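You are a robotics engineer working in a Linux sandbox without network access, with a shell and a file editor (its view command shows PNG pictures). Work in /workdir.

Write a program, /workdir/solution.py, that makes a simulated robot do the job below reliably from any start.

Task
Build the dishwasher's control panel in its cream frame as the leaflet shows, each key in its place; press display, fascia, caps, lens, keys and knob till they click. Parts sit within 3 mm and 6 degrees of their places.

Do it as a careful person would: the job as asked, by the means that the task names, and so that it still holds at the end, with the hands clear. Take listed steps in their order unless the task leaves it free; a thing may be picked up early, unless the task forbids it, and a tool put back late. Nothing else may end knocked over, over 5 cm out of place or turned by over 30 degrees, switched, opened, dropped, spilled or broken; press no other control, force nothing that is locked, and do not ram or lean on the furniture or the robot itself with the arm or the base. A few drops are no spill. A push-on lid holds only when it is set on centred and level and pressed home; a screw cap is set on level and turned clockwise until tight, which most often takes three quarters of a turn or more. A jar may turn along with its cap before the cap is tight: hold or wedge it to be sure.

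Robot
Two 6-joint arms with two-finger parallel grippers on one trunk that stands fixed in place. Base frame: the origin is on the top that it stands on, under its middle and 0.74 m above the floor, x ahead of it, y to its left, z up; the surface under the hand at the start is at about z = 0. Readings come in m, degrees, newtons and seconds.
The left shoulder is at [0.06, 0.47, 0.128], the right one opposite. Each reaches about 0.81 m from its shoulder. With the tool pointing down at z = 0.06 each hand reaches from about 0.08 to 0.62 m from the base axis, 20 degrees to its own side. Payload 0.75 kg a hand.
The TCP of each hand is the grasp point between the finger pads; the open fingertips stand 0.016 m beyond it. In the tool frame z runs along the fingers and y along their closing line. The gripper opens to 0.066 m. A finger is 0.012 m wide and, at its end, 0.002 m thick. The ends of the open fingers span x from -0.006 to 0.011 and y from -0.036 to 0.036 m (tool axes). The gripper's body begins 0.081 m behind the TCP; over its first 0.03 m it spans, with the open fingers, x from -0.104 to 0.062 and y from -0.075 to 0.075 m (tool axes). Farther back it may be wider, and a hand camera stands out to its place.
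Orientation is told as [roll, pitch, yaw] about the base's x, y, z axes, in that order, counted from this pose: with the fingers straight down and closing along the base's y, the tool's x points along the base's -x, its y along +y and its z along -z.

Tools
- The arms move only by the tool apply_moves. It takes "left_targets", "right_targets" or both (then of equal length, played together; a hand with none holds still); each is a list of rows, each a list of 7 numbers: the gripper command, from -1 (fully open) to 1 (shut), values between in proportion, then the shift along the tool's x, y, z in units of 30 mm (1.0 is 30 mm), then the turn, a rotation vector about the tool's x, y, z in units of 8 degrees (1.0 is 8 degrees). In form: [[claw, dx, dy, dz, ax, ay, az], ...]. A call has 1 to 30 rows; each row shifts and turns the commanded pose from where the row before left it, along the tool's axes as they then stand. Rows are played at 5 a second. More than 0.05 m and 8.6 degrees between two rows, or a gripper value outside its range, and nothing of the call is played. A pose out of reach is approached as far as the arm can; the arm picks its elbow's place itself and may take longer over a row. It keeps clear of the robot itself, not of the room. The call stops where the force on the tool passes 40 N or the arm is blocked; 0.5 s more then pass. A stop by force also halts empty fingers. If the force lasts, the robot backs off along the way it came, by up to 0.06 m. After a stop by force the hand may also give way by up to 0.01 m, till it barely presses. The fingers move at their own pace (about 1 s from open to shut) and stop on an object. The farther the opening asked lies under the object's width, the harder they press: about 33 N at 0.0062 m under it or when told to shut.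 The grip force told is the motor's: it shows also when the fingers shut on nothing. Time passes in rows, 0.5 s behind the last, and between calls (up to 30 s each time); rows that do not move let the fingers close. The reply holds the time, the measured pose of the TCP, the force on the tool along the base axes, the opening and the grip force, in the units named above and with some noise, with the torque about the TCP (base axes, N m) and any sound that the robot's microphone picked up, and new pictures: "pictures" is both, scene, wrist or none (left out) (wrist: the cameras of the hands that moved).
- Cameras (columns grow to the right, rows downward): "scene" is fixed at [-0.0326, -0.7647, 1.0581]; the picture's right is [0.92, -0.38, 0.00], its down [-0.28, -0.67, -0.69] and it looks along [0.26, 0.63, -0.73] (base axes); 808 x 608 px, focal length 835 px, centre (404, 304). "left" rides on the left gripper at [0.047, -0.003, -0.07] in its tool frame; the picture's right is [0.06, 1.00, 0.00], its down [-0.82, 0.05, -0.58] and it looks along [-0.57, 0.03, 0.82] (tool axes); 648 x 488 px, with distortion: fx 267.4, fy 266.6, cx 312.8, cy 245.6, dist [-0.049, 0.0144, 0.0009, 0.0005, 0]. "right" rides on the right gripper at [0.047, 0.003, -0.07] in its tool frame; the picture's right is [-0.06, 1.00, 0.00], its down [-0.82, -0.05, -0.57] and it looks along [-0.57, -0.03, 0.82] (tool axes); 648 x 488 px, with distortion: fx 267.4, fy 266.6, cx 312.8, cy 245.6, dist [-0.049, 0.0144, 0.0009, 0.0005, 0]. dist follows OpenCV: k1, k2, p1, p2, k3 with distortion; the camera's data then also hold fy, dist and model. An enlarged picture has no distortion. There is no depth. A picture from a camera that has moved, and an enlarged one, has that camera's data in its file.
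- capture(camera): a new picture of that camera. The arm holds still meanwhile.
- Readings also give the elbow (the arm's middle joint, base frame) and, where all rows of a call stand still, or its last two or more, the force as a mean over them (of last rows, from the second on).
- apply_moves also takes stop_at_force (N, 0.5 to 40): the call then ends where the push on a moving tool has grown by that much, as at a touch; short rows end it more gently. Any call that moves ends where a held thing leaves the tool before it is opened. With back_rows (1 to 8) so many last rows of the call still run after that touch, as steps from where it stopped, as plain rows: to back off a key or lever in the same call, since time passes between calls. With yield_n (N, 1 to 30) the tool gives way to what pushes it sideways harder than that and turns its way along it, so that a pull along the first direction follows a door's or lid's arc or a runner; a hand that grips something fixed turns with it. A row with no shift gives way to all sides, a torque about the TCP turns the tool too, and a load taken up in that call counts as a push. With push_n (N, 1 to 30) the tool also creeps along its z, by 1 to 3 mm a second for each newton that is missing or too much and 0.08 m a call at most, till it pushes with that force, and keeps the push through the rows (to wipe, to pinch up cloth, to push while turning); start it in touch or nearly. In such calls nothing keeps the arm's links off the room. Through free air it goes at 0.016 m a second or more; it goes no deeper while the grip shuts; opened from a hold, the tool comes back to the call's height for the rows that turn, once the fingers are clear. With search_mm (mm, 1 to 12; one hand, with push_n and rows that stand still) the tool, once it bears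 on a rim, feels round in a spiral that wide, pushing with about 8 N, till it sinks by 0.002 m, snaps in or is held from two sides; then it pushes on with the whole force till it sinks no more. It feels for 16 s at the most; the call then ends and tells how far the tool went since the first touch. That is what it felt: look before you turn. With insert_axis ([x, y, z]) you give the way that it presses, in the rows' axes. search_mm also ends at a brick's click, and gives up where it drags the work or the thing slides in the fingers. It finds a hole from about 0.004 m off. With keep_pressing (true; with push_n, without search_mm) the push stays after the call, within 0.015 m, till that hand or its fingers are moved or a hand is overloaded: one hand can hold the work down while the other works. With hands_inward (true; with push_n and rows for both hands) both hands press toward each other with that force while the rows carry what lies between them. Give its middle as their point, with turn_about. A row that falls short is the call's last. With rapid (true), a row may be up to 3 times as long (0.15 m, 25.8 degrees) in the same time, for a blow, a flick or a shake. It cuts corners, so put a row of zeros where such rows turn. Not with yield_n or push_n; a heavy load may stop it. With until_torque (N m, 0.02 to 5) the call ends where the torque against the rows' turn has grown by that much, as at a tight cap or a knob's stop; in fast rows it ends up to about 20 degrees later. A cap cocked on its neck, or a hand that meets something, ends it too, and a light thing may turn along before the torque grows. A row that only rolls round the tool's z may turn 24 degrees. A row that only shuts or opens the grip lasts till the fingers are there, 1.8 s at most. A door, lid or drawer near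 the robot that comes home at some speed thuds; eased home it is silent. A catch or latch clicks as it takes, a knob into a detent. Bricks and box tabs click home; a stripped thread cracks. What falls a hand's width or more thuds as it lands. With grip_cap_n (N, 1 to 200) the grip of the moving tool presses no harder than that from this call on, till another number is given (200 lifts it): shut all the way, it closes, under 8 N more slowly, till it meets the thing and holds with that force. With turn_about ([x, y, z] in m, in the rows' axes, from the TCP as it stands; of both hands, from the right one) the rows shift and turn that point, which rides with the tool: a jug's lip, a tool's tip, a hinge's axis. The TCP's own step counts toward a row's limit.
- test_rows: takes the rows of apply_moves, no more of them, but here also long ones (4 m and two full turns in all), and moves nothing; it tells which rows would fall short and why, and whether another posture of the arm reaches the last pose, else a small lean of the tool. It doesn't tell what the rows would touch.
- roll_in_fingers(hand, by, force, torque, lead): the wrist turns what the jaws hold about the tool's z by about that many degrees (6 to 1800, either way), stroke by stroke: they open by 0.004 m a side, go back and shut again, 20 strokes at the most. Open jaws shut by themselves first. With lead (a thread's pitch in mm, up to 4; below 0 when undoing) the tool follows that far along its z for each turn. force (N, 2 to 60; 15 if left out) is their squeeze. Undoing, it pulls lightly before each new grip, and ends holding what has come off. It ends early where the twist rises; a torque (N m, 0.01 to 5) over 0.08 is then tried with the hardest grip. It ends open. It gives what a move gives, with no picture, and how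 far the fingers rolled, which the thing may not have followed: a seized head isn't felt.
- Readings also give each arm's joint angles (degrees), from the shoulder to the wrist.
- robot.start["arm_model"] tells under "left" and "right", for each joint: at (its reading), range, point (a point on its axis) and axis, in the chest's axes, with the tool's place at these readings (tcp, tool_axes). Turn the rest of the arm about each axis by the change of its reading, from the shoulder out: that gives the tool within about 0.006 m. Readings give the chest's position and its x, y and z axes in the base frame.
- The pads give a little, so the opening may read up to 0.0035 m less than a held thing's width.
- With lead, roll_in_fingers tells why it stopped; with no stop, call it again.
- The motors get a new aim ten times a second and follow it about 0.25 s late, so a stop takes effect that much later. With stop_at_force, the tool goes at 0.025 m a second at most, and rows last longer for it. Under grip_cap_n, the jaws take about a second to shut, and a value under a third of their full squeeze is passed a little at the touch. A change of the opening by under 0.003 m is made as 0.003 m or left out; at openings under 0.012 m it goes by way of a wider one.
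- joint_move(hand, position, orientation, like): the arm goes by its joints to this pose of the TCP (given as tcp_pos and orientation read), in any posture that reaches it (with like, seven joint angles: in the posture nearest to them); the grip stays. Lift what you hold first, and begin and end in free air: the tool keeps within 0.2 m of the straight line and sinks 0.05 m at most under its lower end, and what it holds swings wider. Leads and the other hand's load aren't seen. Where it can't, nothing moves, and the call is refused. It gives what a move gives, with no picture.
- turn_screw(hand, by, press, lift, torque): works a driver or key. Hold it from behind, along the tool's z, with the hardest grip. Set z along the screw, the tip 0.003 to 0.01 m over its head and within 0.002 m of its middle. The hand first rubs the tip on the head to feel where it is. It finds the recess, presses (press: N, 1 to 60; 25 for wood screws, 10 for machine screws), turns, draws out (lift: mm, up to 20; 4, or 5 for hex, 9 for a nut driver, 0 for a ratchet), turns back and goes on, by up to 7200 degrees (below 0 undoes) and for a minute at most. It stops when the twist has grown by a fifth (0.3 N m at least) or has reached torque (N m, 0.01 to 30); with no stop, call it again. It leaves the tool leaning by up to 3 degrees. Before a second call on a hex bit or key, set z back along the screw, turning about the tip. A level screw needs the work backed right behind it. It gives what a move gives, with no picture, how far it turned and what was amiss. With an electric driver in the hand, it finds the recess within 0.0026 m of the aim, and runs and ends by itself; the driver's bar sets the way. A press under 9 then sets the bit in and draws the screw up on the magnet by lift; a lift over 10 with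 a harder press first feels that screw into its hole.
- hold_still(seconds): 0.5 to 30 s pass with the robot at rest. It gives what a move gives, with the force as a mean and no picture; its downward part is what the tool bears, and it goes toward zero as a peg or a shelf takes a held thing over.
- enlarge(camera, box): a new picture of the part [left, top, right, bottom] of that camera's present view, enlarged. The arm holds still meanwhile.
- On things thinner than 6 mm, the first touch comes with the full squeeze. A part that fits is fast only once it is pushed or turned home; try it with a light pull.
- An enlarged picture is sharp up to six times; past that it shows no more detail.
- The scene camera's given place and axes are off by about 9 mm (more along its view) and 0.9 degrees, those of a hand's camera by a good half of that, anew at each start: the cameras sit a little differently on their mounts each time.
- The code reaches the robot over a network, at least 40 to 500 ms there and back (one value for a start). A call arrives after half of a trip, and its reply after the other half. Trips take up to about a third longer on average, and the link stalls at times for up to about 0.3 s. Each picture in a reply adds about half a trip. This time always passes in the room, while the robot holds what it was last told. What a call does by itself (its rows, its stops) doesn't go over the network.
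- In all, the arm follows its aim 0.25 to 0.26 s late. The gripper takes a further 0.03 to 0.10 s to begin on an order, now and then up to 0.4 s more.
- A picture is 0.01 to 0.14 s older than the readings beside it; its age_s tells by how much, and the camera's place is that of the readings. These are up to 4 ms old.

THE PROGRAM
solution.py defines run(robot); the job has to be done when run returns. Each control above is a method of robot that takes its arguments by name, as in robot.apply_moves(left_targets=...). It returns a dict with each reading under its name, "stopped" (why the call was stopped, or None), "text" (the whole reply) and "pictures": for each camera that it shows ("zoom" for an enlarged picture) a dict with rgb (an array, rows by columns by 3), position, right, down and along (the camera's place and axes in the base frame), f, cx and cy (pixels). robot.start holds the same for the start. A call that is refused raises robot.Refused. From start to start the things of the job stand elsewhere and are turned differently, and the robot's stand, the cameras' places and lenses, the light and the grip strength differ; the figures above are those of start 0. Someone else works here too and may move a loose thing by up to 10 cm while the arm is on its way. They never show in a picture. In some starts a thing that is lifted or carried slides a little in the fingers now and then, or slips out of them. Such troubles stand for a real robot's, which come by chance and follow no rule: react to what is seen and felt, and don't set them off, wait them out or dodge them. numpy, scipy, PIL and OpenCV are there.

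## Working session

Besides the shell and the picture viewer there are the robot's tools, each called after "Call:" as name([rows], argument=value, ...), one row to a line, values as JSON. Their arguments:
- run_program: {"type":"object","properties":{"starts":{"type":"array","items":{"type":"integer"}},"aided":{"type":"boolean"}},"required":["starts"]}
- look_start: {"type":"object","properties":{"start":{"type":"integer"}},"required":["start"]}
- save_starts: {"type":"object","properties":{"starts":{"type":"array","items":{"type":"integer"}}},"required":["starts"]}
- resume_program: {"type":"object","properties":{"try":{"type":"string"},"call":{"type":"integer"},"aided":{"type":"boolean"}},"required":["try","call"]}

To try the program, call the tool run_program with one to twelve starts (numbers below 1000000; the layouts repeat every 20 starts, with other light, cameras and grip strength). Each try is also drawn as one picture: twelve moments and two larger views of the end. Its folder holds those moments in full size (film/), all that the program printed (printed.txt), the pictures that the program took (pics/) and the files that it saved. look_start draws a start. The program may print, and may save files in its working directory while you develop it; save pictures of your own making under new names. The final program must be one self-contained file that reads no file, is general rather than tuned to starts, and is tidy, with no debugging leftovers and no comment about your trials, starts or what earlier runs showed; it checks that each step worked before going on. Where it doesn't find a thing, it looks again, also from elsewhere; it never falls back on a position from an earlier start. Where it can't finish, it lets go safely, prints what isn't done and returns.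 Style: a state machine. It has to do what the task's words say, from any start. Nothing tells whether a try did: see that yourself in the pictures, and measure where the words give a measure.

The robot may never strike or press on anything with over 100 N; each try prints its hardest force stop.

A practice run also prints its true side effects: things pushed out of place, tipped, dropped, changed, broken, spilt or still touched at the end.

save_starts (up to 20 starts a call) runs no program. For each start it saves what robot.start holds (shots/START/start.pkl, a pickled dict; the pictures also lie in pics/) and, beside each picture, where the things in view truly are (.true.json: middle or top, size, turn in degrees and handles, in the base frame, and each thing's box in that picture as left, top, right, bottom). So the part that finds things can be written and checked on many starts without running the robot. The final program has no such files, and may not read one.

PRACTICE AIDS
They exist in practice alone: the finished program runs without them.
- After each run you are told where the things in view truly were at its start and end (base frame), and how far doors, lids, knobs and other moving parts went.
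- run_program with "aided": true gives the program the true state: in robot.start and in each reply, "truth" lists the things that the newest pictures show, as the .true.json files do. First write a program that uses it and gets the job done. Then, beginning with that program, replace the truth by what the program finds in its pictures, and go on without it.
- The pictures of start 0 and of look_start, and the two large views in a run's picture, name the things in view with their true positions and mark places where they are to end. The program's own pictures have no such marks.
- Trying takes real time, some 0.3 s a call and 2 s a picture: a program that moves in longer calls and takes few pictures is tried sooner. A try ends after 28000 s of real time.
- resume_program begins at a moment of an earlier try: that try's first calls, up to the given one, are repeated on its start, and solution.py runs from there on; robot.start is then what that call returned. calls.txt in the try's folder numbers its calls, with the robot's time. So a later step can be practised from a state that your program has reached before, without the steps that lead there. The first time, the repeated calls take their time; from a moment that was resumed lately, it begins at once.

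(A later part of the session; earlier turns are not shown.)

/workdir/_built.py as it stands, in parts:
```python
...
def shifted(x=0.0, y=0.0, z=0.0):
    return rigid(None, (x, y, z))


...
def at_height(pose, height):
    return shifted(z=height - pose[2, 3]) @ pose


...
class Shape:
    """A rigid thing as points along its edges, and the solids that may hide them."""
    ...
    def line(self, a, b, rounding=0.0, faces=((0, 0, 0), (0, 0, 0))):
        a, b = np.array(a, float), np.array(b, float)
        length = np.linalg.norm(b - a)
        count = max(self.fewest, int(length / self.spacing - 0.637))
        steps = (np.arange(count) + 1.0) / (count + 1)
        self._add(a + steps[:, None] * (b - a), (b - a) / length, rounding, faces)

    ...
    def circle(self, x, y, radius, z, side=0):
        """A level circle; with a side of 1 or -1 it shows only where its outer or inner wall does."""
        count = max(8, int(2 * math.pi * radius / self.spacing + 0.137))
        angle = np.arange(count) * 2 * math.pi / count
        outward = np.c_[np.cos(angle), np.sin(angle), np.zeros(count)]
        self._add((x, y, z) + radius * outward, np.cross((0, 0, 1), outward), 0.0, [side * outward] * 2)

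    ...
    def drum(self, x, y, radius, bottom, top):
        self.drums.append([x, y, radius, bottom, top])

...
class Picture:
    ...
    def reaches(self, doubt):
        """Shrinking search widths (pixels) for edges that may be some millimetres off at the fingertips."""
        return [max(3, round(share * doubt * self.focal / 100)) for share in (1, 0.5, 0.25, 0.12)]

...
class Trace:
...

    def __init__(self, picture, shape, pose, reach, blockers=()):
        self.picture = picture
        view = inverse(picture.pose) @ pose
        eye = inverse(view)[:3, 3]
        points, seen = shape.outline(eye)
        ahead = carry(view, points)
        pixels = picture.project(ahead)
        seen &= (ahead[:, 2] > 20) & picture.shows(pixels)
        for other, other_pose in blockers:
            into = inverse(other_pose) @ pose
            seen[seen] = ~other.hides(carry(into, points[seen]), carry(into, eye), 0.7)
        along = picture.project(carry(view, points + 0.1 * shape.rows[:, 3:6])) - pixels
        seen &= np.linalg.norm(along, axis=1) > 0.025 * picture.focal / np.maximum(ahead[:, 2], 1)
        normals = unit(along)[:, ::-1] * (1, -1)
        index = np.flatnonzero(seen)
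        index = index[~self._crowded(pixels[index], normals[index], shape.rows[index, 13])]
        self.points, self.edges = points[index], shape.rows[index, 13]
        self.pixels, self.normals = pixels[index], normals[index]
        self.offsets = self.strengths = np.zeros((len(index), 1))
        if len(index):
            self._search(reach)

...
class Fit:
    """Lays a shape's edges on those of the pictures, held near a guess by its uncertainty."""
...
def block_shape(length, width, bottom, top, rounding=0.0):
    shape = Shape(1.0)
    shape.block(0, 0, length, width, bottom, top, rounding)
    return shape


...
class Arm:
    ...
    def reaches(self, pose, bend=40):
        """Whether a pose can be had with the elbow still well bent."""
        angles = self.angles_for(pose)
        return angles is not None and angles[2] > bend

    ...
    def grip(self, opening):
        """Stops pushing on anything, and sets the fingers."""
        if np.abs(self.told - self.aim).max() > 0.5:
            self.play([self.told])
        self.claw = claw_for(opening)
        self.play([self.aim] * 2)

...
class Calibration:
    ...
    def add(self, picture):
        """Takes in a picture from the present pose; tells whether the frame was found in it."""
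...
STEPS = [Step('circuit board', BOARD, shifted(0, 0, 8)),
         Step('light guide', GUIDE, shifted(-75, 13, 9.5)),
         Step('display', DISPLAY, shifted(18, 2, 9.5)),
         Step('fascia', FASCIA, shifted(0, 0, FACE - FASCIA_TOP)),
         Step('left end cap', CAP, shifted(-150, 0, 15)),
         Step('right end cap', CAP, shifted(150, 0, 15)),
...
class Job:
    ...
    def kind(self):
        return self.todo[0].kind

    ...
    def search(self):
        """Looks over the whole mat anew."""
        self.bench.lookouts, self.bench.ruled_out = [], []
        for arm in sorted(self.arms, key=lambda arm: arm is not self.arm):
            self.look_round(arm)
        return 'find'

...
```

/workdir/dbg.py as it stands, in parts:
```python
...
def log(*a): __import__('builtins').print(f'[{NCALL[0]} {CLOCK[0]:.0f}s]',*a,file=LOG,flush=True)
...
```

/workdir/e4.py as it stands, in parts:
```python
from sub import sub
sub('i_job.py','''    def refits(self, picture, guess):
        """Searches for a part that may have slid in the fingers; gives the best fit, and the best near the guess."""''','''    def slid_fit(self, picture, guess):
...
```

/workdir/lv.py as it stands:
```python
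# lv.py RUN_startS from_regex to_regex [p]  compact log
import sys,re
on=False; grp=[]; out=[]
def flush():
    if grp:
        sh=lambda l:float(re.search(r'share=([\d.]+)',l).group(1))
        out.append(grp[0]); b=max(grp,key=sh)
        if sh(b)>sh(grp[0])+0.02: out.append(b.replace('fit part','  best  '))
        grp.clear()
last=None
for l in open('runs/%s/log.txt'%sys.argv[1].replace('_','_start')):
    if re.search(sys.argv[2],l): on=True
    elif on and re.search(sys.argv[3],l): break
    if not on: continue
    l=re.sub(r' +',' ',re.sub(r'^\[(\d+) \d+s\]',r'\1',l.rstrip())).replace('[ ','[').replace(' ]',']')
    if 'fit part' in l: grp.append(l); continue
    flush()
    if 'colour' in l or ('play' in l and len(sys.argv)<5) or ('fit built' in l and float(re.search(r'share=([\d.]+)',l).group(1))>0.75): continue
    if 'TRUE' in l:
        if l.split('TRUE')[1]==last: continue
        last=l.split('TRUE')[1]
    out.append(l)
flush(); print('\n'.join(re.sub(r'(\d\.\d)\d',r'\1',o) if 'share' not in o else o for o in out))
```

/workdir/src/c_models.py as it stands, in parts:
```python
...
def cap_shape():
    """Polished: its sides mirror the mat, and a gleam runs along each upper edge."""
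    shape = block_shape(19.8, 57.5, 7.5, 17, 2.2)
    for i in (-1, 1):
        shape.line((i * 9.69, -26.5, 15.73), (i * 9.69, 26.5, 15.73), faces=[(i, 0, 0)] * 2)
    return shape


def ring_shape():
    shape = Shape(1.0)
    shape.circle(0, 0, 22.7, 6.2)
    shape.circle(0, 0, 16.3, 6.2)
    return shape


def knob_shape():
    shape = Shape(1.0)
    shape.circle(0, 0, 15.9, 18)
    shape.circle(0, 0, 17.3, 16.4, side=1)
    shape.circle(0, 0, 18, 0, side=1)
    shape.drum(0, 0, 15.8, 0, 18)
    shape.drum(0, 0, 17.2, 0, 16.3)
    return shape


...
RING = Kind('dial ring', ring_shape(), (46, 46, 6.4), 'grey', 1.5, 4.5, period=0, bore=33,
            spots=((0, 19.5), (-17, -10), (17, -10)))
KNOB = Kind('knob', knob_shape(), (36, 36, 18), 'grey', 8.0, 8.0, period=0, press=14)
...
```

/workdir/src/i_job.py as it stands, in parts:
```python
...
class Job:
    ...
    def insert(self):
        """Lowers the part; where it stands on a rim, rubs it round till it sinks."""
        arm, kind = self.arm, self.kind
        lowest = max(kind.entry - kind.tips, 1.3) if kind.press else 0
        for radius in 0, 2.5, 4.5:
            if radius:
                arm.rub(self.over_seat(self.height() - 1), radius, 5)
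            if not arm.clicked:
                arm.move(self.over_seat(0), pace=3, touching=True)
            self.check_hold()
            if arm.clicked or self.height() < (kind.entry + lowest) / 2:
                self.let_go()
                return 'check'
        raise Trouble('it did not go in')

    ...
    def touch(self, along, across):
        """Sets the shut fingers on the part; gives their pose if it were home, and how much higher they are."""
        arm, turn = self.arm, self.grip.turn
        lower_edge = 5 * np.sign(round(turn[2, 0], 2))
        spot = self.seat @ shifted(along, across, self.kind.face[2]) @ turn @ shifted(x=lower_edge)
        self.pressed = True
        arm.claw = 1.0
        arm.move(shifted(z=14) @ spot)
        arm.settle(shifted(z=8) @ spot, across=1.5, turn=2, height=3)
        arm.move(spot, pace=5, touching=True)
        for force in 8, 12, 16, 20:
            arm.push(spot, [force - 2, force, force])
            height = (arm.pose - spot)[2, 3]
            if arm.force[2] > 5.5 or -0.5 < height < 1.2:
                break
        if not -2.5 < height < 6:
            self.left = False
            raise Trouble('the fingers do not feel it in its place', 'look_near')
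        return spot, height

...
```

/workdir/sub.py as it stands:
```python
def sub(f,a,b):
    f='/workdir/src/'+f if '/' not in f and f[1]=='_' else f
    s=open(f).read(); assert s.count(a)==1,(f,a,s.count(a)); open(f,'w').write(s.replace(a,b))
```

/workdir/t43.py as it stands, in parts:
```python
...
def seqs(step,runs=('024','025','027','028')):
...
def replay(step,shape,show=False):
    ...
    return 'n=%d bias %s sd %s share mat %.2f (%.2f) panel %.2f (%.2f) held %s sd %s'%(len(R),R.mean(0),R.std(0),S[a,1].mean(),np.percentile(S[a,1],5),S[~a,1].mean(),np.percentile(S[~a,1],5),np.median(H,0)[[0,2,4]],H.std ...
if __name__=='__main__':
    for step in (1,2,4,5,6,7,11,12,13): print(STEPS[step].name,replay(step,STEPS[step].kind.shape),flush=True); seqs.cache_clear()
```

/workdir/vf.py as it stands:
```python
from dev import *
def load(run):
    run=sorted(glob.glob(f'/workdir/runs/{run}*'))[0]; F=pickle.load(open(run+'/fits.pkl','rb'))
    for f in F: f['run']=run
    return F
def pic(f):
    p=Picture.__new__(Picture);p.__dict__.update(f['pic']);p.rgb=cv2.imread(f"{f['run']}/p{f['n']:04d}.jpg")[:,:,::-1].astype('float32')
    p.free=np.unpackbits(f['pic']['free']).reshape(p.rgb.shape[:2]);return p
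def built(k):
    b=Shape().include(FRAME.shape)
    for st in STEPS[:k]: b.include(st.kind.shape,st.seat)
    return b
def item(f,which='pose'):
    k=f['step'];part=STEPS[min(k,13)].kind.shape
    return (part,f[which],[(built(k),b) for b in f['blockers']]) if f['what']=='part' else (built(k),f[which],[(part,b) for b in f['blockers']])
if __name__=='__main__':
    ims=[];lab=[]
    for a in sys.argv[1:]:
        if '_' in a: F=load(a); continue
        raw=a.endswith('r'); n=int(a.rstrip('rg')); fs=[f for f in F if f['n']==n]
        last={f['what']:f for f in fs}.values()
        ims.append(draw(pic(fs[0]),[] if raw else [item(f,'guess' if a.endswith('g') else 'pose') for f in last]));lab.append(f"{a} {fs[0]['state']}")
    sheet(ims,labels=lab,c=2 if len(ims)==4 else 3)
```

```bash
cd /workdir && python3 lv.py 028_218 'BRING knob' 'ADVANCE knob' p | grep -v 'fit part\|best' | head -48; echo; python3 lv.py 028_223 'BRING knob' 'ADVANCE knob' p | grep -v 'fit part\|best' | head -48
```

```text
543 BRING knob right
545 TRUE 2.0 64.0 foot 18.0 top 37.0 yaw -0.0 tilt 1
546 EST [1.3 63.7 18.6 1.0 -0.6 -0.2] held [0.2 0.0 -1.3 0.0 -0.0 -0.]
547 ALIGN knob right
548 TRUE -1.0 2.0 foot 19.0 top 38.0 yaw -0.0 tilt 0
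549 EST [-2.3 1.3 19.1 -0.0 -0.1 0.2] held [0.3 -0.0 -1.1 -0.0 -0.0 -0.]
550 play 4 [-0.1 -0.0 11.2 -0.0 -0.2 -0.1] F [3.2 6.2 0.3] open 34
551 TRUE 1.0 0.0 foot 12.0 top 30.0 yaw -0.0 tilt 0
552 EST [-0.0 0.0 11.3 -0.0 -0.1 -0.0] held [0.3 -0.0 -1. -0.0 -0.1 -0.]
552 INSERT knob right
553 play 7 [0.4 0.2 8.4 0.3 0.5 0.1] F [1.8 3.3 7.9] open 34
554 play 26 [3.2 -0.3 8.5 0.0 -0.0 -0.2] F [-2.7 -4.8 -0.9] open 34
555 play 7 [0.5 1.2 8.3 0.4 0.5 -0.2] F [0.3 1.8 6.9] open 34
556 play 26 [2.9 -0.8 8.5 -0.2 -0.1 -0.0] F [-0.2 1.5 3.8] open 34
557 play 6 [0.6 0.6 8.5 0.2 0.5 0.0] F [-0.7 -0.2 8.9] open 34
557 PRINT knob: it did not go in
557 RECOVER knob right
557 BRING knob right
559 TRUE 5.0 65.0 foot 28.0 top 47.0 yaw -0.0 tilt 0
560 EST [3.3 64.6 28.4 0.3 0.2 -0.4] held [0.2 0.0 -1.6 0.0 -0.0 -0.]
561 ALIGN knob right
562 TRUE 0.0 -2.0 foot 25.0 top 44.0 yaw -0.0 tilt 0
563 TRUE 0.0 -2.0 foot 26.0 top 44.0 yaw -0.0 tilt 0
563 EST [-1.5 -1.6 25.1 0.0 -0.2 0.2] held [0.2 0.0 -1.3 0.0 -0.0 -0.]
564 play 5 [0.9 0.7 14.6 -0.2 0.2 -0.1] F [-1.2 -1.3 -1.5] open 34
565 TRUE 3.0 1.0 foot 15.0 top 33.0 yaw -0.0 tilt 1
566 EST [0.9 1. 14.4 -0.2 0.2 -0.1] held [0.3 0.0 -1.1 0.0 -0.0 -0.]
567 play 4 [1.4 1.4 11.9 0.2 0.1 -0.2] F [0. 0.5 0.8] open 34
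568 play 4 [-0.8 -0.9 9.7 -0.1 -0.1 0.1] F [1. 1.7 -0.1] open 34
569 play 4 [0.4 -1.4 8.8 0.0 0.1 0.1] F [0.1 0.5 -0.1] open 34
570 play 4 [-0.2 -0.6 13.0 0.0 0.0 0.2] F [-2.1 -5. -1.3] open 34
571 play 4 [-0.7 0.0 11.0 0.1 0.1 -0.0] F [-1. -0.8 0.3] open 34
572 play 4 [0.4 0.1 9.7 0.0 -0.0 -0.0] F [0.5 -0.2 0.] open 34
572 INSERT knob right
573 play 7 [-1.2 0.9 6.0 0.2 0.8 0.1] F [-0.4 0.5 2.6] open 34
574 play 26 [1. -1.1 0.7 -0.4 -0.2 0.0] F [0.4 -0.5 -1.5] open 34
575 play 4 [-0.2 -0.3 0.4 -0.0 0.1 -0.2] F [0.1 1. 1.4] open 34
576 play 2 [-0.0 -0.3 0.4 -0.0 0.1 -0.2] F [1. 1.3 -0.3] open 41
577 play 5 [0.1 -0.7 9.7 -0.3 -0.1 -0.1] F [1.4 3.1 -1.6] open 41
577 CHECK knob right
579 TRUE 0.0 0.0 foot 1.0 top 19.0 yaw -0.0 tilt 0
580 PRESS knob right
581 play 4 [1.1 0.1 16.1 0.1 0.0 -0.0] F [-2.4 -4.7 -1.6] open 0
582 play 4 [-0.5 -0.1 7.6 -0.1 0.0 -0.0] F [1.1 0.9 0.2] open 0
583 play 5 [-1.0 0.8 1.6 0.0 0.1 -0.0] F [-0.3 -1.8 -1.2] open 0
584 play 3 [-0.9 0.6 0.8 0.0 0.1 -0.0] F [1. 1.9 7.8] open 0
584 FELT 0.9
585 play 5 [-0.7 0.6 0.6 0.1 0.1 0.0] F [0.2 -0.4 13.5] open 0

575 BRING knob right
577 TRUE 2.0 64.0 foot 13.0 top 31.0 yaw -7.0 tilt 0
578 TRUE 2.0 64.0 foot 13.0 top 32.0 yaw -7.0 tilt 0
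578 EST [1.1 62.8 13.5 0.1 -0.6 0.1] held [0.4 -0.0 -2.2 -0.0 -0.1 -0.]
579 ALIGN knob right
580 TRUE 0.0 2.0 foot 22.0 top 40.0 yaw -7.0 tilt 0
581 EST [-1.0 1.4 21.3 -0.0 -0.2 0.0] held [0.5 -0.0 -2.1 -0.1 -0.1 -0.]
582 play 4 [0.5 -0.5 12.0 -0.2 -0. -0.1] F [-0.1 0.2 -1.2] open 33
583 TRUE 1.0 0.0 foot 12.0 top 31.0 yaw -7.0 tilt 0
584 EST [0.2 -0.5 11.8 -0.2 0.1 -0.1] held [0.5 -0.0 -2.0 -0.0 -0.1 -0.]
585 play 4 [0.6 0.5 11.4 0.1 0.0 -0.0] F [1. 0.4 -0.2] open 33
586 play 4 [-0.4 -0.8 11.4 0.0 0.2 0.1] F [1.5 3.2 1.] open 33
587 play 4 [0.4 0.6 11.3 0.1 0.1 -0.1] F [0. -0.7 -1.2] open 33
588 play 4 [1.2 0.7 10.8 0.1 -0.0 0.1] F [-2.3 -3.4 -1.2] open 33
589 play 4 [1.4 -0.3 10.3 -0.0 -0.3 -0.3] F [-2.8 -5.4 -1.5] open 33
590 play 4 [-0.7 0.8 10.5 0.1 0.1 -0.0] F [0.4 0.1 0.5] open 33
591 play 4 [-0.6 -0.5 10.0 -0.1 0.2 -0.1] F [0.9 3. 0.1] open 33
592 play 4 [-0.1 -0.7 10.1 -0.1 0.1 0.2] F [2.2 4.7 1.] open 33
592 INSERT knob right
593 play 7 [0.1 0.4 7.9 0.4 0.4 0.3] F [-1.4 -1.6 9.3] open 33
594 play 26 [1.3 -0.7 8.0 0.0 -0.1 0.2] F [-1.6 -2.6 3.4] open 33
595 play 6 [-0.4 0.6 7.7 0.3 0.6 0.2] F [0.3 1.7 10.8] open 33
596 play 26 [1.2 -0.9 8.3 0.0 -0.2 -0.0] F [-0.8 0.5 5.7] open 33
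597 play 6 [-1.1 0.6 7.9 0.3 0.5 0.1] F [1.3 3. 3.6] open 33
597 PRINT knob: it did not go in
597 RECOVER knob right
597 BRING knob right
599 TRUE 5.0 64.0 foot 25.0 top 44.0 yaw -7.0 tilt 0
600 EST [3.7 62.9 25.2 -0.0 -0.2 -0.1] held [0.5 -0.0 -2.1 -0.1 -0.0 0.]
601 ALIGN knob right
602 TRUE 0.0 0.0 foot 24.0 top 42.0 yaw -7.0 tilt 0
603 EST [-0.8 -0.4 22.9 -0.1 0.0 0.0] held [0.5 -0.0 -2.0 -0.1 -0.1 0.]
604 play 5 [-0.5 0.9 14.6 0.2 0.1 0.1] F [1.3 1.6 -0.2] open 33
605 TRUE 0.0 1.0 foot 15.0 top 33.0 yaw -7.0 tilt 0
606 EST [-0.7 0.9 14.5 0.1 0.1 0.1] held [0.5 -0.0 -2.0 -0.1 -0.1 0.]
607 play 4 [1.6 -0.2 10.7 0.0 -0.2 -0.1] F [-1.7 -1.3 -0.4] open 33
608 play 4 [0.1 -0.4 9.9 -0.0 0.0 -0.2] F [-1.6 -3.3 -0.1] open 33
608 INSERT knob right
609 play 7 [-1.0 1.2 0.5 0.3 0.0 0.1] F [1.9 2.8 1.] open 33
610 play 1 [-1.2 1.3 0.5 0.3 0.1 0.1] F [-1.4 -1.8 -0.8] open 33
611 play 2 [-1.3 1.4 0.6 0.3 0.1 0.1] F [0.5 0.4 -0.8] open 41
612 play 5 [-2.5 2.4 12.3 0.4 0. 0.3] F [0. -0.6 -2.1] open 41
612 CHECK knob right
614 TRUE 0.0 1.0 foot 1.0 top 19.0 yaw -7.0 tilt 0
615 PRESS knob right
616 play 4 [0.0 0.4 16.8 0.1 0.1 0.1] F [0.1 0.7 0.6] open 0
617 play 4 [0.2 0.1 8.4 0.1 0.0 -0.2] F [-1.1 -1.1 -0.2] open 0
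618 play 5 [-1.0 0.7 -0.1 0.0 0.0 0.0] F [1.5 5. 4.9] open 0
```

```bash
cd /workdir && cat > t44.py <<'E'
from t43 import *
def ring(*cs):
    s=Shape(1.0)
    for r,z,side in cs: s.circle(0,0,r,z,side)
    return s
V={'now':[(22.7,6.2,0),(16.3,6.2,0)]}
for b in .4,.6,.8:
  for ri in 16.3,16.5:
    V['top %.1f %.1f'%(b,ri)]=[(23-b,6.4,0),(ri+b,6.4,0)]
    V['both %.1f %.1f'%(b,ri)]=[(23-b,6.4,0),(23,6.4-b,1),(ri+b,6.4,0),(ri,6.4-b,-1)]
for k,v in V.items(): print(k,replay(12,ring(*v)),flush=True)
E
time python3 t44.py
```

```text
now n=52 bias [0.36 0.15 0.38] sd [0.74 0.46 0.62] share mat 0.80 (0.74) panel 0.84 (0.73) held [-0.4  -0.67 -0.43] sd [0.35 0.44 0.34]
top 0.4 16.3 n=52 bias [0.41 0.18 0.28] sd [0.67 0.46 0.63] share mat 0.59 (0.47) panel 0.76 (0.68) held [-0.41 -0.57  0.47] sd [0.33 0.41 0.34]
both 0.4 16.3 n=52 bias [ 0.16  0.14 -0.19] sd [0.63 0.45 0.46] share mat 0.63 (0.54) panel 0.78 (0.67) held [-0.09 -0.06 -0.45] sd [0.33 0.37 0.24]
top 0.4 16.5 n=52 bias [0.34 0.15 0.18] sd [0.63 0.45 0.44] share mat 0.77 (0.67) panel 0.86 (0.75) held [-0.25 -0.41 -0.5 ] sd [0.35 0.39 0.31]
both 0.4 16.5 n=52 bias [0.36 0.13 0.23] sd [0.5  0.45 0.31] share mat 0.80 (0.68) panel 0.79 (0.66) held [-0.2  -0.46 -0.52] sd [0.5  0.4  0.23]
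top 0.6 16.3 n=52 bias [0.2  0.13 0.02] sd [0.53 0.44 0.4 ] share mat 0.95 (0.81) panel 0.88 (0.76) held [-0.11 -0.25  0.  ] sd [0.41 0.34 0.34]
both 0.6 16.3 n=52 bias [ 0.15  0.12 -0.02] sd [0.5  0.44 0.34] share mat 0.94 (0.89) panel 0.93 (0.85) held [-0.08 -0.22  0.02] sd [0.44 0.34 0.19]
top 0.6 16.5 n=52 bias [0.33 0.12 0.4 ] sd [0.49 0.45 0.36] share mat 0.95 (0.88) panel 0.92 (0.87) held [-0.24 -0.68  0.27] sd [0.47 0.34 0.23]
both 0.6 16.5 n=52 bias [0.31 0.12 0.39] sd [0.49 0.45 0.32] share mat 0.97 (0.95) panel 0.94 (0.91) held [-0.21 -0.67  0.23] sd [0.5  0.36 0.23]
top 0.8 16.3 n=52 bias [ 0.06  0.13 -0.12] sd [0.5  0.45 0.35] share mat 0.86 (0.74) panel 0.80 (0.70) held [ 0.01 -0.11  0.13] sd [0.43 0.31 0.21]
both 0.8 16.3 n=52 bias [ 0.05  0.13 -0.2 ] sd [0.5  0.45 0.35] share mat 0.73 (0.57) panel 0.79 (0.57) held [ 0.03 -0.04  0.08] sd [0.43 0.32 0.2 ]
top 0.8 16.5 n=52 bias [-0.06  0.15 -0.44] sd [0.54 0.46 0.48] share mat 0.54 (0.49) panel 0.53 (0.42) held [ 0.17  0.3  -0.02] sd [0.4  0.24 0.13]
both 0.8 16.5 n=52 bias [ 0.12  0.13 -0.12] sd [0.5  0.45 0.36] share mat 0.62 (0.53) panel 0.58 (0.51) held [-0.03 -0.12 -0.01] sd [0.46 0.31 0.14]
real	0m11.336s
user	0m11.296s
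sys	0m0.178s
```

```bash
cd /workdir && cat > t44.py <<'E'
from t43 import *
def ring(*cs):
    s=Shape(1.0)
    for r,z,side in cs: s.circle(0,0,r,z,side)
    return s
V={}
for b,ri,R,h in (.6,16.4,23,6.4),(.6,16.5,23.1,6.4),(.55,16.5,23,6.4),(.6,16.5,23,6.0),(.6,16.5,23.05,6.2):
    V['both %.2f %.1f %.2f %.1f'%(b,ri,R,h)]=[(R-b,h,0),(R,h-b,1),(ri+b,h,0),(ri,h-b,-1)]
for k,v in V.items(): print(k,replay(12,ring(*v)),flush=True)
def knob(rt,rc,zc,rb,zb=0,side=1):
    s=Shape(1.0)
    s.circle(0,0,rt,18); s.circle(0,0,rc,zc,side=side); s.circle(0,0,rb,zb,side=1)
    s.drum(0,0,rt-.1,0,18); s.drum(0,0,min(rc,rb)-.1,zb,zc-.1)
    return s
for a in (15.9,17.3,16.4,18),(15.9,17.3,16.4,18,0,0),(15.8,17.2,16.3,18,0,0),(15.7,17.1,16.4,18,0,0),(15.7,17.1,16.4,17.8,0,0),(15.6,17,16.4,18,0,0),(15.8,17.3,16.5,18,0,0),(15.8,17.3,16.5,17.5,-1,0),(15.8,17.3,16.5,18.3,1,0):
    print(a,replay(13,knob(*a)),flush=True)
E
time python3 t44.py; python3 - <<'E'
import json,glob
for t in json.load(open(glob.glob('/workdir/shots/100/pics/*scene*.true.json')[0]))['things'] if 0 else []: pass
f=sorted(glob.glob('/workdir/shots/100/**/*.true.json',recursive=True))[-1]
d=json.load(open(f)); d=d if isinstance(d,list) else d.get('things',d)
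for t in d:
    if any(k in t['name'] for k in('knob','ring','cap')): print({k:v for k,v in t.items() if k in('name','size','foot_top_z')})
E
```

```text
both 0.60 16.4 23.00 6.4 n=52 bias [0.24 0.12 0.22] sd [0.49 0.44 0.32] share mat 0.98 (0.96) panel 0.96 (0.92) held [-0.13 -0.49  0.19] sd [0.48 0.36 0.22]
both 0.60 16.5 23.10 6.4 n=52 bias [0.43 0.12 0.61] sd [0.49 0.45 0.32] share mat 0.97 (0.95) panel 0.95 (0.91) held [-0.34 -0.9   0.2 ] sd [0.53 0.36 0.22]
both 0.55 16.5 23.00 6.4 n=52 bias [0.33 0.12 0.43] sd [0.49 0.45 0.32] share mat 0.97 (0.95) panel 0.95 (0.91) held [-0.23 -0.7   0.23] sd [0.51 0.36 0.23]
both 0.60 16.5 23.00 6.0 n=52 bias [0.32 0.12 0.01] sd [0.49 0.45 0.32] share mat 0.97 (0.95) panel 0.94 (0.91) held [-0.22 -0.28  0.24] sd [0.5  0.36 0.23]
both 0.60 16.5 23.05 6.2 n=52 bias [0.37 0.12 0.31] sd [0.49 0.45 0.32] share mat 0.97 (0.95) panel 0.95 (0.92) held [-0.28 -0.59  0.22] sd [0.52 0.36 0.23]
(15.9, 17.3, 16.4, 18) n=56 bias [0.85 0.12 0.26] sd [0.76 0.56 0.54] share mat 0.92 (0.85) panel 0.91 (0.84) held [-0.    0.02 -0.09] sd [0.46 0.44 0.14]
(15.9, 17.3, 16.4, 18, 0, 0) n=56 bias [0.93 0.11 0.7 ] sd [0.74 0.56 0.41] share mat 0.96 (0.92) panel 0.96 (0.92) held [-0.07 -0.46 -0.32] sd [0.44 0.36 0.14]
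(15.8, 17.2, 16.3, 18, 0, 0) n=56 bias [0.81 0.11 0.38] sd [0.73 0.55 0.41] share mat 0.97 (0.93) panel 0.97 (0.94) held [ 0.01 -0.13 -0.03] sd [0.44 0.35 0.12]
(15.7, 17.1, 16.4, 18, 0, 0) n=56 bias [0.68 0.11 0.15] sd [0.73 0.55 0.41] share mat 0.96 (0.91) panel 0.96 (0.93) held [0.1  0.11 0.2 ] sd [0.44 0.35 0.11]
(15.7, 17.1, 16.4, 17.8, 0, 0) n=56 bias [ 0.51  0.11 -0.09] sd [0.72 0.55 0.42] share mat 0.96 (0.93) panel 0.96 (0.93) held [ 0.32  0.35 -0.17] sd [0.44 0.36 0.12]
(15.6, 17, 16.4, 18, 0, 0) n=56 bias [ 0.56  0.11 -0.13] sd [0.73 0.55 0.41] share mat 0.94 (0.91) panel 0.95 (0.90) held [0.17 0.41 0.46] sd [0.44 0.36 0.12]
(15.8, 17.3, 16.5, 18, 0, 0) n=56 bias [0.87 0.11 0.61] sd [0.74 0.55 0.41] share mat 0.93 (0.87) panel 0.92 (0.88) held [-0.03 -0.36 -0.18] sd [0.44 0.35 0.12]
(15.8, 17.3, 16.5, 17.5, -1, 0) n=56 bias [0.65 0.12 0.3 ] sd [0.73 0.54 0.42] share mat 0.85 (0.80) panel 0.85 (0.80) held [ 0.22 -0.05 -0.64] sd [0.45 0.37 0.18]
(15.8, 17.3, 16.5, 18.3, 1, 0) n=56 bias [0.92 0.11 0.7 ] sd [0.73 0.55 0.4 ] share mat 0.87 (0.80) panel 0.89 (0.85) held [-0.13 -0.45 -0.06] sd [0.44 0.35 0.12]
{'name': 'dial ring', 'size': [0.046, 0.046, 0.006], 'foot_top_z': [0.022, 0.028]}
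{'name': 'end cap', 'size': [0.02, 0.058, 0.017], 'foot_top_z': [0.022, 0.039]}
{'name': 'end cap', 'size': [0.02, 0.058, 0.017], 'foot_top_z': [0.022, 0.039]}
{'name': 'programme knob', 'size': [0.036, 0.036, 0.018], 'foot_top_z': [0.022, 0.04]}
real	0m14.015s
user	0m13.407s
sys	0m0.606s
```

```bash
cd /workdir && python3 - <<'E'
from sub import sub
sub('c_models.py','''def ring_shape():
    shape = Shape(1.0)
    shape.circle(0, 0, 22.7, 6.2)
    shape.circle(0, 0, 16.3, 6.2)
    return shape
''','''def ring_shape():
    """Its upper edges are bevelled; which border of a bevel shows best depends on what lies behind it."""
    shape = Shape(1.0)
    for radius, side in (23, 1), (16.4, -1):
        shape.circle(0, 0, radius - 0.6 * side, 6.2)
        shape.circle(0, 0, radius, 5.6, side)
    return shape
''')
sub('c_models.py','''    shape.circle(0, 0, 15.9, 18)
    shape.circle(0, 0, 17.3, 16.4, side=1)
    shape.circle(0, 0, 18, 0, side=1)
    shape.drum(0, 0, 15.8, 0, 18)
    shape.drum(0, 0, 17.2, 0, 16.3)
''','''    shape.circle(0, 0, 15.7, 18)
    shape.circle(0, 0, 17.1, 16.4)
    shape.circle(0, 0, 17.8, 0, side=1)
    shape.drum(0, 0, 15.6, 0, 18)
    shape.drum(0, 0, 17.0, 0, 16.3)
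''')
E
cat > t45.py <<'E'
# replay the frame fits of align with another built shape
import t43
from t43 import *
def reframe(step,B):
    sh=[]
    for s in seqs(step):
        F=load(s[0]['run']); doubt=None
        for k,e in enumerate(s):
            f=e['f']; b=[g for g in F if g['what']=='built' and g['n'] in(f['n'],f['n']-1) and g['step']==step]
            if not b: continue
            g=b[0]
            if doubt is None: doubt,frame=g['doubt'],g['guess']
            else: doubt=doubt+np.diag(np.square([0.5,0.5,0.5,0.15,0.15,0.15]))
            p=pic(g); fit=Fit([p],B,frame,doubt,p.reaches(2.5),[(STEPS[step].kind.shape,x) for x in g['blockers']])
            sh.append(fit.share)
            if fit.share>.65: frame,doubt=fit.pose,fit.covariance
            e['frame']=fit.pose if fit.share>.65 else None
    return 'frame share %.2f %.2f'%(np.mean(sh),np.percentile(sh,3))
if __name__=='__main__':
    print(reframe(13,built(13)),replay(13,KNOB.shape))
    print(reframe(13,built(12)),replay(13,KNOB.shape))
    print(reframe(12,built(12)),replay(12,RING.shape))
E
time python3 t45.py
```

```text
frame share 0.81 0.72 n=56 bias [ 0.28  0.22 -0.19] sd [0.85 0.51 0.38] share mat 0.96 (0.93) panel 0.96 (0.93) held [ 0.32  0.35 -0.17] sd [0.44 0.36 0.12]
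frame share 0.82 0.71 n=56 bias [ 0.14  0.25 -0.33] sd [0.77 0.52 0.34] share mat 0.96 (0.93) panel 0.96 (0.93) held [ 0.32  0.35 -0.17] sd [0.44 0.36 0.12]
frame share 0.82 0.71 n=52 bias [0.26 0.12 0.03] sd [0.51 0.44 0.33] share mat 0.98 (0.96) panel 0.96 (0.91) held [-0.13 -0.29  0.2 ] sd [0.48 0.36 0.22]
real	1m27.886s
user	1m22.246s
sys	0m4.995s
```

```bash
cd /workdir && cat > t46.py <<'E'
import glob,re,collections,sys
import numpy as np
np.set_printoptions(precision=2,suppress=True,linewidth=200)
D=collections.defaultdict(list)
for f in sorted(sum((glob.glob(f'runs/{a}_*/log.txt') for a in sys.argv[1:]),[])):
    st=None; prev=None
    for l in open(f):
        m=re.match(r'\[\d+ \d+s\] ([A-Z_]+) (.*) (left|right)$',l)
        if m and m.group(1)!='PRINT': st=m.group(1),m.group(2).split()[-1] if m.group(2) else '',m.group(3)
        m=re.search(r'play (\d+) +\[(.*?)\] F \[(.*?)\]',l)
        if m:
            v=np.array(m.group(2).split(),float)[:3]; F=np.array(m.group(3).split(),float)
            if m.group(1)=='26' and st[0]=='INSERT': D[st[1:],'stuck' if v[2]>prev[2]-1.5 else 'sank'].append(np.r_[v[:2],v[2]-prev[2],F[2]])
            prev=v
for k,v in sorted(D.items()): v=np.array(v); print(k,len(v),v.mean(0),v.std(0))
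E
python3 t46.py 024 025 027 028
```

```text
(('board', 'left'), 'sank') 2 [-1.24 -0.73 -3.55 -1.15] [0.27 0.09 0.38 1.15]
(('cap', 'left'), 'sank') 15 [-1.95 -1.33 -3.56  0.32] [0.9  0.86 1.4  1.93]
(('cap', 'left'), 'stuck') 3 [0.65 0.2  0.16 7.1 ] [0.47 0.5  0.14 1.43]
(('cap', 'right'), 'sank') 18 [ 1.65 -1.08 -5.26 -0.82] [0.59 0.7  1.23 1.14]
(('cap', 'right'), 'stuck') 4 [-1.1  -0.02  0.07  6.78] [0.37 0.39 0.06 2.33]
(('display', 'left'), 'sank') 7 [-0.23 -0.43 -2.33  3.91] [0.61 0.51 0.48 1.83]
(('display', 'left'), 'stuck') 1 [-1.48 -0.96  0.22 -1.7 ] [0. 0. 0. 0.]
(('fascia', 'right'), 'sank') 4 [ 0.79 -0.7  -2.58 -0.25] [0.62 0.59 0.43 1.55]
(('guide', 'left'), 'sank') 5 [-0.45  0.01 -2.78  0.6 ] [0.46 0.53 0.43 1.27]
(('guide', 'left'), 'stuck') 6 [-0.61 -0.15 -0.25  3.53] [0.41 0.52 0.14 1.19]
(('key', 'left'), 'sank') 1 [-1.12  0.65 -2.87  0.  ] [0. 0. 0. 0.]
(('key', 'right'), 'sank') 21 [ 0.84 -0.66 -3.7   0.03] [1.   0.46 1.09 2.  ]
(('key', 'right'), 'stuck') 6 [-0.46 -0.45 -0.2   2.08] [1.78 0.75 0.35 3.2 ]
(('knob', 'right'), 'sank') 4 [ 0.52 -1.87 -5.08 -1.73] [0.47 0.71 0.65 0.66]
(('knob', 'right'), 'stuck') 6 [ 1.57 -0.59  0.24  3.7 ] [1.15 0.27 0.14 2.22]
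(('lens', 'left'), 'sank') 1 [ 1.18  0.36 -2.11  3.9 ] [0. 0. 0. 0.]
(('lens', 'left'), 'stuck') 1 [-0.09 -0.02 -1.01  4.5 ] [0. 0. 0. 0.]
(('ring', 'left'), 'sank') 1 [-1.38  0.47 -3.8   4.2 ] [0. 0. 0. 0.]
(('ring', 'right'), 'sank') 19 [ 1.09 -0.75 -3.14  0.86] [0.61 0.56 0.91 2.06]
(('ring', 'right'), 'stuck') 5 [ 1.28 -0.62 -0.69  3.56] [0.96 0.53 0.59 2.28]
```

```bash
cd /workdir && cat > t44.py <<'E'
from t43 import *
def cap(L,W,zb,r,gx,gz):
    shape = block_shape(L, W, zb, 17, r)
    for i in (-1, 1):
        shape.line((i * gx, -26.5, gz), (i * gx, 26.5, gz), faces=[(i, 0, 0)] * 2)
    return shape
for a in (19.8,57.5,7.5,2.2,9.69,15.73),(20,58,7.5,2.2,9.79,15.73),(20,58,7,2.2,9.79,15.73),(20,58,7,2.4,9.75,15.6),(20,58,7.5,2.0,9.79,15.8),(20,58,8,2.2,9.79,15.73):
    for st in 4,5: print(a,st,replay(st,cap(*a)),flush=True)
E
time python3 t44.py
```

```text
(19.8, 57.5, 7.5, 2.2, 9.69, 15.73) 4 n=61 bias [ 0.57  0.02 -0.92] sd [0.47 0.62 0.3 ] share mat 0.97 (0.94) panel 0.96 (0.95) held [-0.11  0.2   0.36] sd [0.35 0.59 0.23]
(19.8, 57.5, 7.5, 2.2, 9.69, 15.73) 5 n=62 bias [-0.61  0.12 -0.67] sd [0.44 0.54 0.29] share mat 1.00 (0.99) panel 0.99 (0.95) held [ 0.04  0.09 -0.4 ] sd [0.4  0.28 0.39]
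(20, 58, 7.5, 2.2, 9.79, 15.73) 4 n=63 bias [ 0.26  0.03 -0.4 ] sd [0.51 0.62 0.71] share mat 0.97 (0.91) panel 0.97 (0.95) held [ 0.21 -0.5   0.49] sd [0.37 0.62 0.24]
(20, 58, 7.5, 2.2, 9.79, 15.73) 5 n=62 bias [-0.26  0.13 -0.02] sd [0.43 0.51 0.25] share mat 0.99 (0.97) panel 0.99 (0.95) held [-0.3  -0.57 -0.5 ] sd [0.4  0.35 0.38]
(20, 58, 7, 2.2, 9.79, 15.73) 4 n=63 bias [ 0.1  -0.01 -0.28] sd [0.5  0.62 0.71] share mat 0.95 (0.78) panel 0.97 (0.94) held [ 0.42 -0.63  0.28] sd [0.38 0.61 0.27]
(20, 58, 7, 2.2, 9.79, 15.73) 5 n=62 bias [-0.14  0.1   0.07] sd [0.43 0.54 0.3 ] share mat 0.93 (0.80) panel 0.97 (0.89) held [-0.47 -0.64 -0.27] sd [0.44 0.27 0.38]
(20, 58, 7, 2.4, 9.75, 15.6) 4 n=63 bias [ 0.25 -0.01 -0.58] sd [0.48 0.61 0.59] share mat 0.97 (0.88) panel 0.98 (0.96) held [ 0.23 -0.29  0.35] sd [0.37 0.58 0.26]
(20, 58, 7, 2.4, 9.75, 15.6) 5 n=62 bias [-0.29  0.11 -0.26] sd [0.43 0.54 0.29] share mat 0.98 (0.91) panel 0.99 (0.94) held [-0.3  -0.29 -0.35] sd [0.41 0.27 0.39]
(20, 58, 7.5, 2.0, 9.79, 15.8) 4 n=63 bias [ 0.09  0.01 -0.07] sd [0.5  0.61 0.73] share mat 0.97 (0.85) panel 0.98 (0.96) held [ 0.39 -0.84  0.38] sd [0.38 0.62 0.26]
(20, 58, 7.5, 2.0, 9.79, 15.8) 5 n=62 bias [-0.1   0.12  0.31] sd [0.43 0.51 0.25] share mat 0.98 (0.88) panel 0.99 (0.95) held [-0.46 -0.92 -0.36] sd [0.42 0.36 0.38]
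(20, 58, 8, 2.2, 9.79, 15.73) 4 n=63 bias [ 0.42  0.04 -0.58] sd [0.51 0.64 0.66] share mat 0.84 (0.68) panel 0.87 (0.69) held [ 0.01 -0.33  0.65] sd [0.37 0.59 0.24]
(20, 58, 8, 2.2, 9.79, 15.73) 5 n=62 bias [-0.38  0.13 -0.14] sd [0.45 0.52 0.28] share mat 0.89 (0.67) panel 0.88 (0.70) held [-0.09 -0.48 -0.6 ] sd [0.38 0.35 0.33]
real	0m12.061s
user	0m11.366s
sys	0m0.587s
```

```bash
cd /workdir && python3 - <<'E'
from sub import sub
sub('c_models.py','''    shape = block_shape(19.8, 57.5, 7.5, 17, 2.2)
    for i in (-1, 1):
        shape.line((i * 9.69, -26.5, 15.73), (i * 9.69, 26.5, 15.73), faces=[(i, 0, 0)] * 2)''','''    shape = block_shape(20, 58, 7.5, 17, 2.1)
    for i in (-1, 1):
        shape.line((i * 9.79, -26.5, 15.76), (i * 9.79, 26.5, 15.76), faces=[(i, 0, 0)] * 2)''')
sub('i_job.py','''        lowest = max(kind.entry - kind.tips, 1.3) if kind.press else 0
''','''        lowest = max(kind.entry - kind.tips if kind.press else 0, 1.3)
''')
sub('i_job.py','''        arm, turn = self.arm, self.grip.turn
        lower_edge = 5 * np.sign(round(turn[2, 0], 2))
        spot = self.seat @ shifted(along, across, self.kind.face[2]) @ turn @ shifted(x=lower_edge)
''','''        arm, turn = self.arm, self.grip.turn
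        by_middle = self.seat @ shifted(along, across, self.kind.face[2]) @ turn
        by_edge = by_middle @ shifted(x=5 * np.sign(round(turn[2, 0], 2)))     # leaning fingers touch with an edge
        spot = by_edge if self.kind.face[0] < 90 else at_height(by_middle, by_edge[2, 3])
''')
E
python3 lv.py 028_219 'FIND Half' 'BRING Half' p; python3 lv.py 027_205 'FIND Half' 'FIND Start' | grep -B8 -A10 'in the way' ; python3 lv.py 028_217 'BRING fascia' 'INSERT' | head -20; head -20 runs/028_start215/log.txt; cat src/f_calibration.py
```

```text
348 FIND Half key left
348 APPROACH Half key left
352 LOST [205. 44. 7.] yaw 0 tilt 0
352 fit part p352 n=64 share=1.00 moved [0.59 0.42 0.96 -0.04 0.01 -1.8] strain 0.9
352 GRASP Half key right
354 MAT seen 1.0 felt 0.5 [0.3 0.2 7.3]
357 SET_DOWN Half key right
362 APPROACH Half key right
366 LOST [32. 66. 7.] yaw 0 tilt 0
366 fit part p366 n=52 share=1.00 moved [-0.16 0.15 1.1 -0. -0.01 -0.01] strain 0.7
366 GRASP Half key left
368 MAT seen 1.1 felt 0.6 [-2.8 4.2 3.1]
373 PRINT Half key: something is in the way of the fingers
373 RECOVER Half key left
373 LOOK_NEAR Half key left
381 HUNT (array([32.2, 66.5, 7.9]), 'yaw -0 tilt 2') 2s
381 APPROACH Half key right
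384 fit part p384 n=64 share=1.00 moved [0.22 0. 0.23 -0.38 0.11 0.64] strain 0.3
384 GRASP Half key left
171 BRING fascia right
173 TRUE 30.0 65.0 foot 19.5 top 41.5 yaw 1.0 tilt 0
173 fit part p173 n=703 share=0.90 moved [-0.61 0.05 -0.02 0.08 0.18 0.14] strain 0.9
173 fit built p173 n=607 share=0.61 moved [-0.63 -0.84 -0.14 -0.47 0.23 -0.32] strain 1.3
173 fit built p173 n=595 share=0.62 moved [0.32 0.05 -0.33 -0.34 0.31 -0.39] strain 1.2
173 fit built p173 n=596 share=0.62 moved [0.33 0. -0.4 -0.37 0.35 0.07] strain 1.1
173 fit built p173 n=604 share=0.62 moved [0.35 0.22 -0.07 -0.39 0.18 -0.78] strain 1.8
173 EST [30.2 64.3 20.6 0.5 -0.3 0.5] held [-0.1 0.0 0.5 0.2 0.1 0.1]
173 PRINT fascia: the frame cannot be made out
173 RECOVER fascia right
173 BRING fascia right
175 TRUE 31.0 66.0 foot 18.5 top 39.5 yaw -0.0 tilt 0
175 fit part p175 n=703 share=0.91 moved [0.01 0. 0.06 0.09 -0.04 -0.02] strain 0.1
175 fit built p175 n=666 share=0.67 moved [-1.52 -0.02 1.27 -0.23 0.19 -0.23] strain 1.3
175 EST [31. 66.0 19.1 0.2 -0.1 -0.1] held [-0.1 0.0 0.6 0.3 0.1 0.1]
176 ALIGN fascia right
177 TRUE 2.0 -1.0 foot 43.5 top 66.5 yaw -0.0 tilt 1
177 fit part p177 n=703 share=0.89 moved [-0.07 0.05 -0.03 0.02 -0.01 0.01] strain 0.5
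177 EST [1.9 -1.2 43.2 -0.2 -0.5 0.1] held [-0.2 0.1 0.6 0.3 0.1 0.1]
179 TRUE -2.0 2.0 foot 12.5 top 34.5 yaw -0.0 tilt 0
[0 0s] SURVEY circuit board left
[21 60s] PRINT circuit board: the right camera cannot make out the frame and the fingers
[21 60s] SURVEY circuit board right
[81 193s] FIND circuit board left
[81 193s] APPROACH circuit board left
[83 205s]    LOST [-220.  130.   28.] yaw 0 tilt 0
[83 205s]    fit part p83 n=708 share=0.99 moved [ 0.06 -0.04  0.24  0.04 -0.01  0.37] strain 0.2
[83 205s]    fit part p83 n=708 share=0.99 moved [ 0.07 -0.05  0.24  0.04 -0.01 -0.26] strain 0.2
[83 205s]    fit part p83 n=708 share=0.99 moved [ 0.09  0.74  0.24  0.04 -0.01 -0.89] strain 0.4
[83 205s]    colour 0.47 0.00
[83 205s] GRASP circuit board left
[86 211s] BRING circuit board left
[88 215s]    TRUE -10.0 62.0 foot 30.0 top 71.0 yaw -1.0 tilt 0
[88 215s]    fit part p88 n=620 share=0.96 moved [-0.1  -0.    0.04 -0.14 -0.03 -0.14] strain 0.4
[88 215s]    fit part p88 n=620 share=0.96 moved [-0.1  -0.    0.04 -0.18 -0.03 -0.14] strain 0.3
[88 215s]    fit part p88 n=620 share=0.96 moved [-0.1  -0.    0.04 -0.18 -0.03 -0.14] strain 0.3
[88 215s]    fit part p88 n=620 share=0.96 moved [-0.1  -0.    0.04 -0.18 -0.03 -0.14] strain 0.3
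[88 215s]    fit part p88 n=620 share=0.96 moved [-0.1  -0.    0.04 -0.18 -0.03 -0.14] strain 0.3
[88 215s]    fit part p88 n=620 share=0.96 moved [-0.1  -0.    0.04 -0.18 -0.03 -0.14] strain 0.3
[88 215s]    fit part p88 n=617 share=0.97 moved [-0.1  -0.    0.05 -0.14 -0.03 -0.14] strain 0.3


# ---------------------------------------------------------------- calibration

ERROR_SIZES = np.array([25, 25, 4, 4] + [2.5] * 5 + [6] * 3 + [1] * 3)


def whitener(covariance):
    return np.linalg.inv(np.linalg.cholesky(covariance))


def fit_frame(picture, guess):
    """Finds the frame in a picture whose camera may be some centimetres and degrees off; None if it fails."""
    swings = picture.pose @ grid_of((0, 0, 0, 5, 5, 6), (1, 1, 1, 0.5, 0.5, 1)) @ inverse(picture.pose)
    best = None
    for across, along in itertools.product((0, 30, -30), (0, 25, -25, 50, -50, 75, -75)):
        start = guess @ shifted(along, across)
        rough, = likely_poses([picture], FRAME.shape, [swings @ start], 0.0075)
        for lift in 0, -10, 10:
            fit = Fit([picture], FRAME.shape, rough @ shifted(z=lift), (10, 10, 10, 4, 4, 4), (8, 6, 4, 3))
            if fit.count > 250 and fit.share > (best.share if best else 0.88):
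                best = fit
        if best and best.share > 0.92:
            break
    return best


def pins_shown(picture, pose):
    """How orange the picture is where the frame's pins would stand."""
    pixels = picture.project(carry(inverse(picture.pose) @ pose, [(x, y, 12) for x, y in PINS]))
    rgb = picture.colours(pixels[:, None] + np.array(list(itertools.product(range(-2, 3), repeat=2)))) + 8
    return float(((rgb[..., 0] > 2 * rgb[..., 2]).mean(1) * picture.shows(pixels)).sum())


class Calibration:
    """Finds an arm's errors from views of the frame and of its own fingertips."""

    def __init__(self, arm, frame):
        self.arm, self.frame = arm, frame
        self.views, self.pictures, self.tips = [], [], None
        self.pins = 0.0     # above zero if the frame faces the way it was taken to

    def add(self, picture):
        """Takes in a picture from the present pose; tells whether the frame was found in it."""
        arm = self.arm
        self._measure_tips(picture)
        fit = fit_frame(picture, self.frame)
        if fit is None:
            return False
        self.pins += pins_shown(picture, fit.pose) - pins_shown(picture, fit.pose @ turned('z', 180))
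        floor = np.diag(np.square([0.4, 0.4, 0.4, 0.15, 0.1, 0.1]))
        self.views.append((arm.angles, inverse(picture.pose) @ fit.pose, whitener(fit.covariance + floor)))
        arm.set_errors(least_squares(self._misses, arm.errors, loss='soft_l1', f_scale=2, x_scale=ERROR_SIZES).x)
        return True

    def _measure_tips(self, picture):
        if self.tips is not None and len(self.pictures) >= 4:
            return
        picture = picture.duplicate()
        picture.pose, picture.free[:] = np.eye(4), 1
        self.pictures.append(picture)
        shape, told = finger_shape(WIDE_OPEN), inverse(self.arm.told_mount) @ TIPS
        rough, = likely_poses([picture], shape, [told @ grid_of((12, 12, 12), 1.2)], 0.0056)
        fit = Fit(self.pictures, shape, told, (8, 8, 8, 1, 1, 1), (5, 3, 3), start=rough)
        if fit.share > 0.6:
            self.tips = fit.pose, whitener(fit.covariance + np.diag(np.square([0.3, 0.2, 0.3, 1, 1, 0.1])))
        else:
            self.pictures.pop()

    def _misses(self, errors):
        arm = self.arm
        arm.set_errors(errors)
        misses = [errors / ERROR_SIZES]
        for angles, seen, weights in self.views:
            misses.append(weights @ twist_of(inverse(arm.pose_at(angles) @ arm.mount @ seen) @ self.frame))
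        if self.tips is not None:
            misses.append(self.tips[1] @ twist_of(inverse(arm.mount @ self.tips[0])))
        return np.concatenate(misses)
```

```bash
cd /workdir && ls runs/028_start215 | grep -v '^p0\|^s0' ; ls runs/028_start215/pics | head -50 | tr '\n' ' '; head -24 runs/028_start215/calls.txt | cut -c1-100; cat > t47.py <<'E'
import glob,re,collections,sys
import numpy as np
D=collections.defaultdict(list)
for f in sorted(sum((glob.glob(f'runs/{a}_*/log.txt') for a in sys.argv[1:]),[])):
    st=None; seen=set()
    for l in open(f):
        m=re.match(r'\[\d+ \d+s\] ([A-Z_]+) (.*) (left|right)$',l)
        if m and m.group(1)!='PRINT': st=m.group(1),m.group(2)
        m=re.search(r'fit built p(\d+) n=(\d+) share=(\S+)',l)
        if m and m.group(1) not in seen and st[0]=='BRING': seen.add(m.group(1)); D[st].append((float(m.group(3)),int(m.group(2)),f[5:17].replace('start','')))
for k,v in D.items(): v.sort(); print(k[1],len(v),'median',v[len(v)//2][:2],v[:3])
E
python3 t47.py 021 024 025 027 028
```

```text
calls.txt
film
film.png
fits.pkl
hunt0552.pkl
log.txt
pics
printed.txt
solution.py
000_left.json 000_left.png 000_right.json 000_right.png 000_scene.json 000_scene.png 006_right.json 006_right.png 009_right.json 009_right.png 013_right.json 013_right.png 016_right.json 016_right.png 019_right.json 019_right.png 022_right.json 022_right.png 026_right.json 026_right.png 028_right.json 028_right.png 035_left.json 035_left.png 042_right.json 042_right.png 045_right.json 045_right.png 048_right.json 048_right.png 050_right.json 050_right.png 053_right.json 053_right.png 056_right.json 056_right.png 059_right.json 059_right.png 062_right.json 062_right.png 066_right.json 066_right.png 069_right.json 069_right.png 071_right.json 071_right.png 074_right.json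 074_right.png 076_right.json 076_right.png 1 4.4 s apply_moves
2 7.9 s apply_moves
3 9.3 s apply_moves
4 12.8 s apply_moves
5 12.9 s capture
6 19.0 s apply_moves
7 19.1 s capture
8 23.6 s apply_moves
9 27.4 s apply_moves
10 27.5 s capture
11 32.9 s apply_moves
12 33.0 s capture
13 42.3 s apply_moves
14 42.4 s capture
15 49.5 s apply_moves
16 49.6 s capture
17 54.2 s apply_moves
18 56.0 s apply_moves
19 56.1 s capture
20 60.2 s apply_moves
21 60.3 s capture
22 65.5 s apply_moves
23 69.2 s apply_moves
24 70.6 s apply_moves
circuit board 42 median (0.99, 316) [(0.93, 355, '027_203'), (0.95, 363, '028_213'), (0.97, 312, '028_218')]
light guide 55 median (0.97, 472) [(0.76, 357, '021_28/'), (0.77, 399, '025_46/'), (0.78, 365, '024_30/')]
display 43 median (0.89, 369) [(0.74, 445, '028_222'), (0.78, 241, '024_29/'), (0.8, 271, '028_223')]
fascia 50 median (0.84, 573) [(0.61, 607, '028_217'), (0.67, 666, '028_217'), (0.74, 506, '028_214')]
left end cap 43 median (0.86, 846) [(0.79, 881, '024_39/'), (0.81, 700, '025_45/'), (0.82, 790, '021_26/')]
right end cap 44 median (0.84, 752) [(0.77, 885, '028_218'), (0.77, 891, '021_27/'), (0.77, 910, '028_215')]
lens 47 median (0.85, 363) [(0.36, 360, '025_44/'), (0.37, 359, '025_44/'), (0.47, 385, '025_44/')]
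On/Off key 37 median (0.8, 363) [(0.62, 239, '027_209'), (0.69, 194, '027_205'), (0.71, 220, '028_219')]
Half key 38 median (0.82, 323) [(0.7, 350, '025_45/'), (0.75, 324, '027_203'), (0.75, 405, '021_21/')]
Dry key 37 median (0.87, 348) [(0.75, 249, '021_28/'), (0.77, 354, '025_45/'), (0.77, 372, '021_21/')]
Delay key 37 median (0.91, 281) [(0.71, 264, '021_28/'), (0.72, 373, '028_214'), (0.77, 284, '027_205')]
Start key 39 median (0.85, 330) [(0.76, 347, '024_34/'), (0.77, 317, '021_25/'), (0.78, 355, '028_214')]
dial ring 53 median (0.89, 476) [(0.72, 316, '025_45/'), (0.78, 640, '028_217'), (0.79, 648, '021_27/')]
knob 43 median (0.84, 566) [(0.7, 538, '024_29/'), (0.71, 647, '024_32/'), (0.72, 545, '024_29/')]
```

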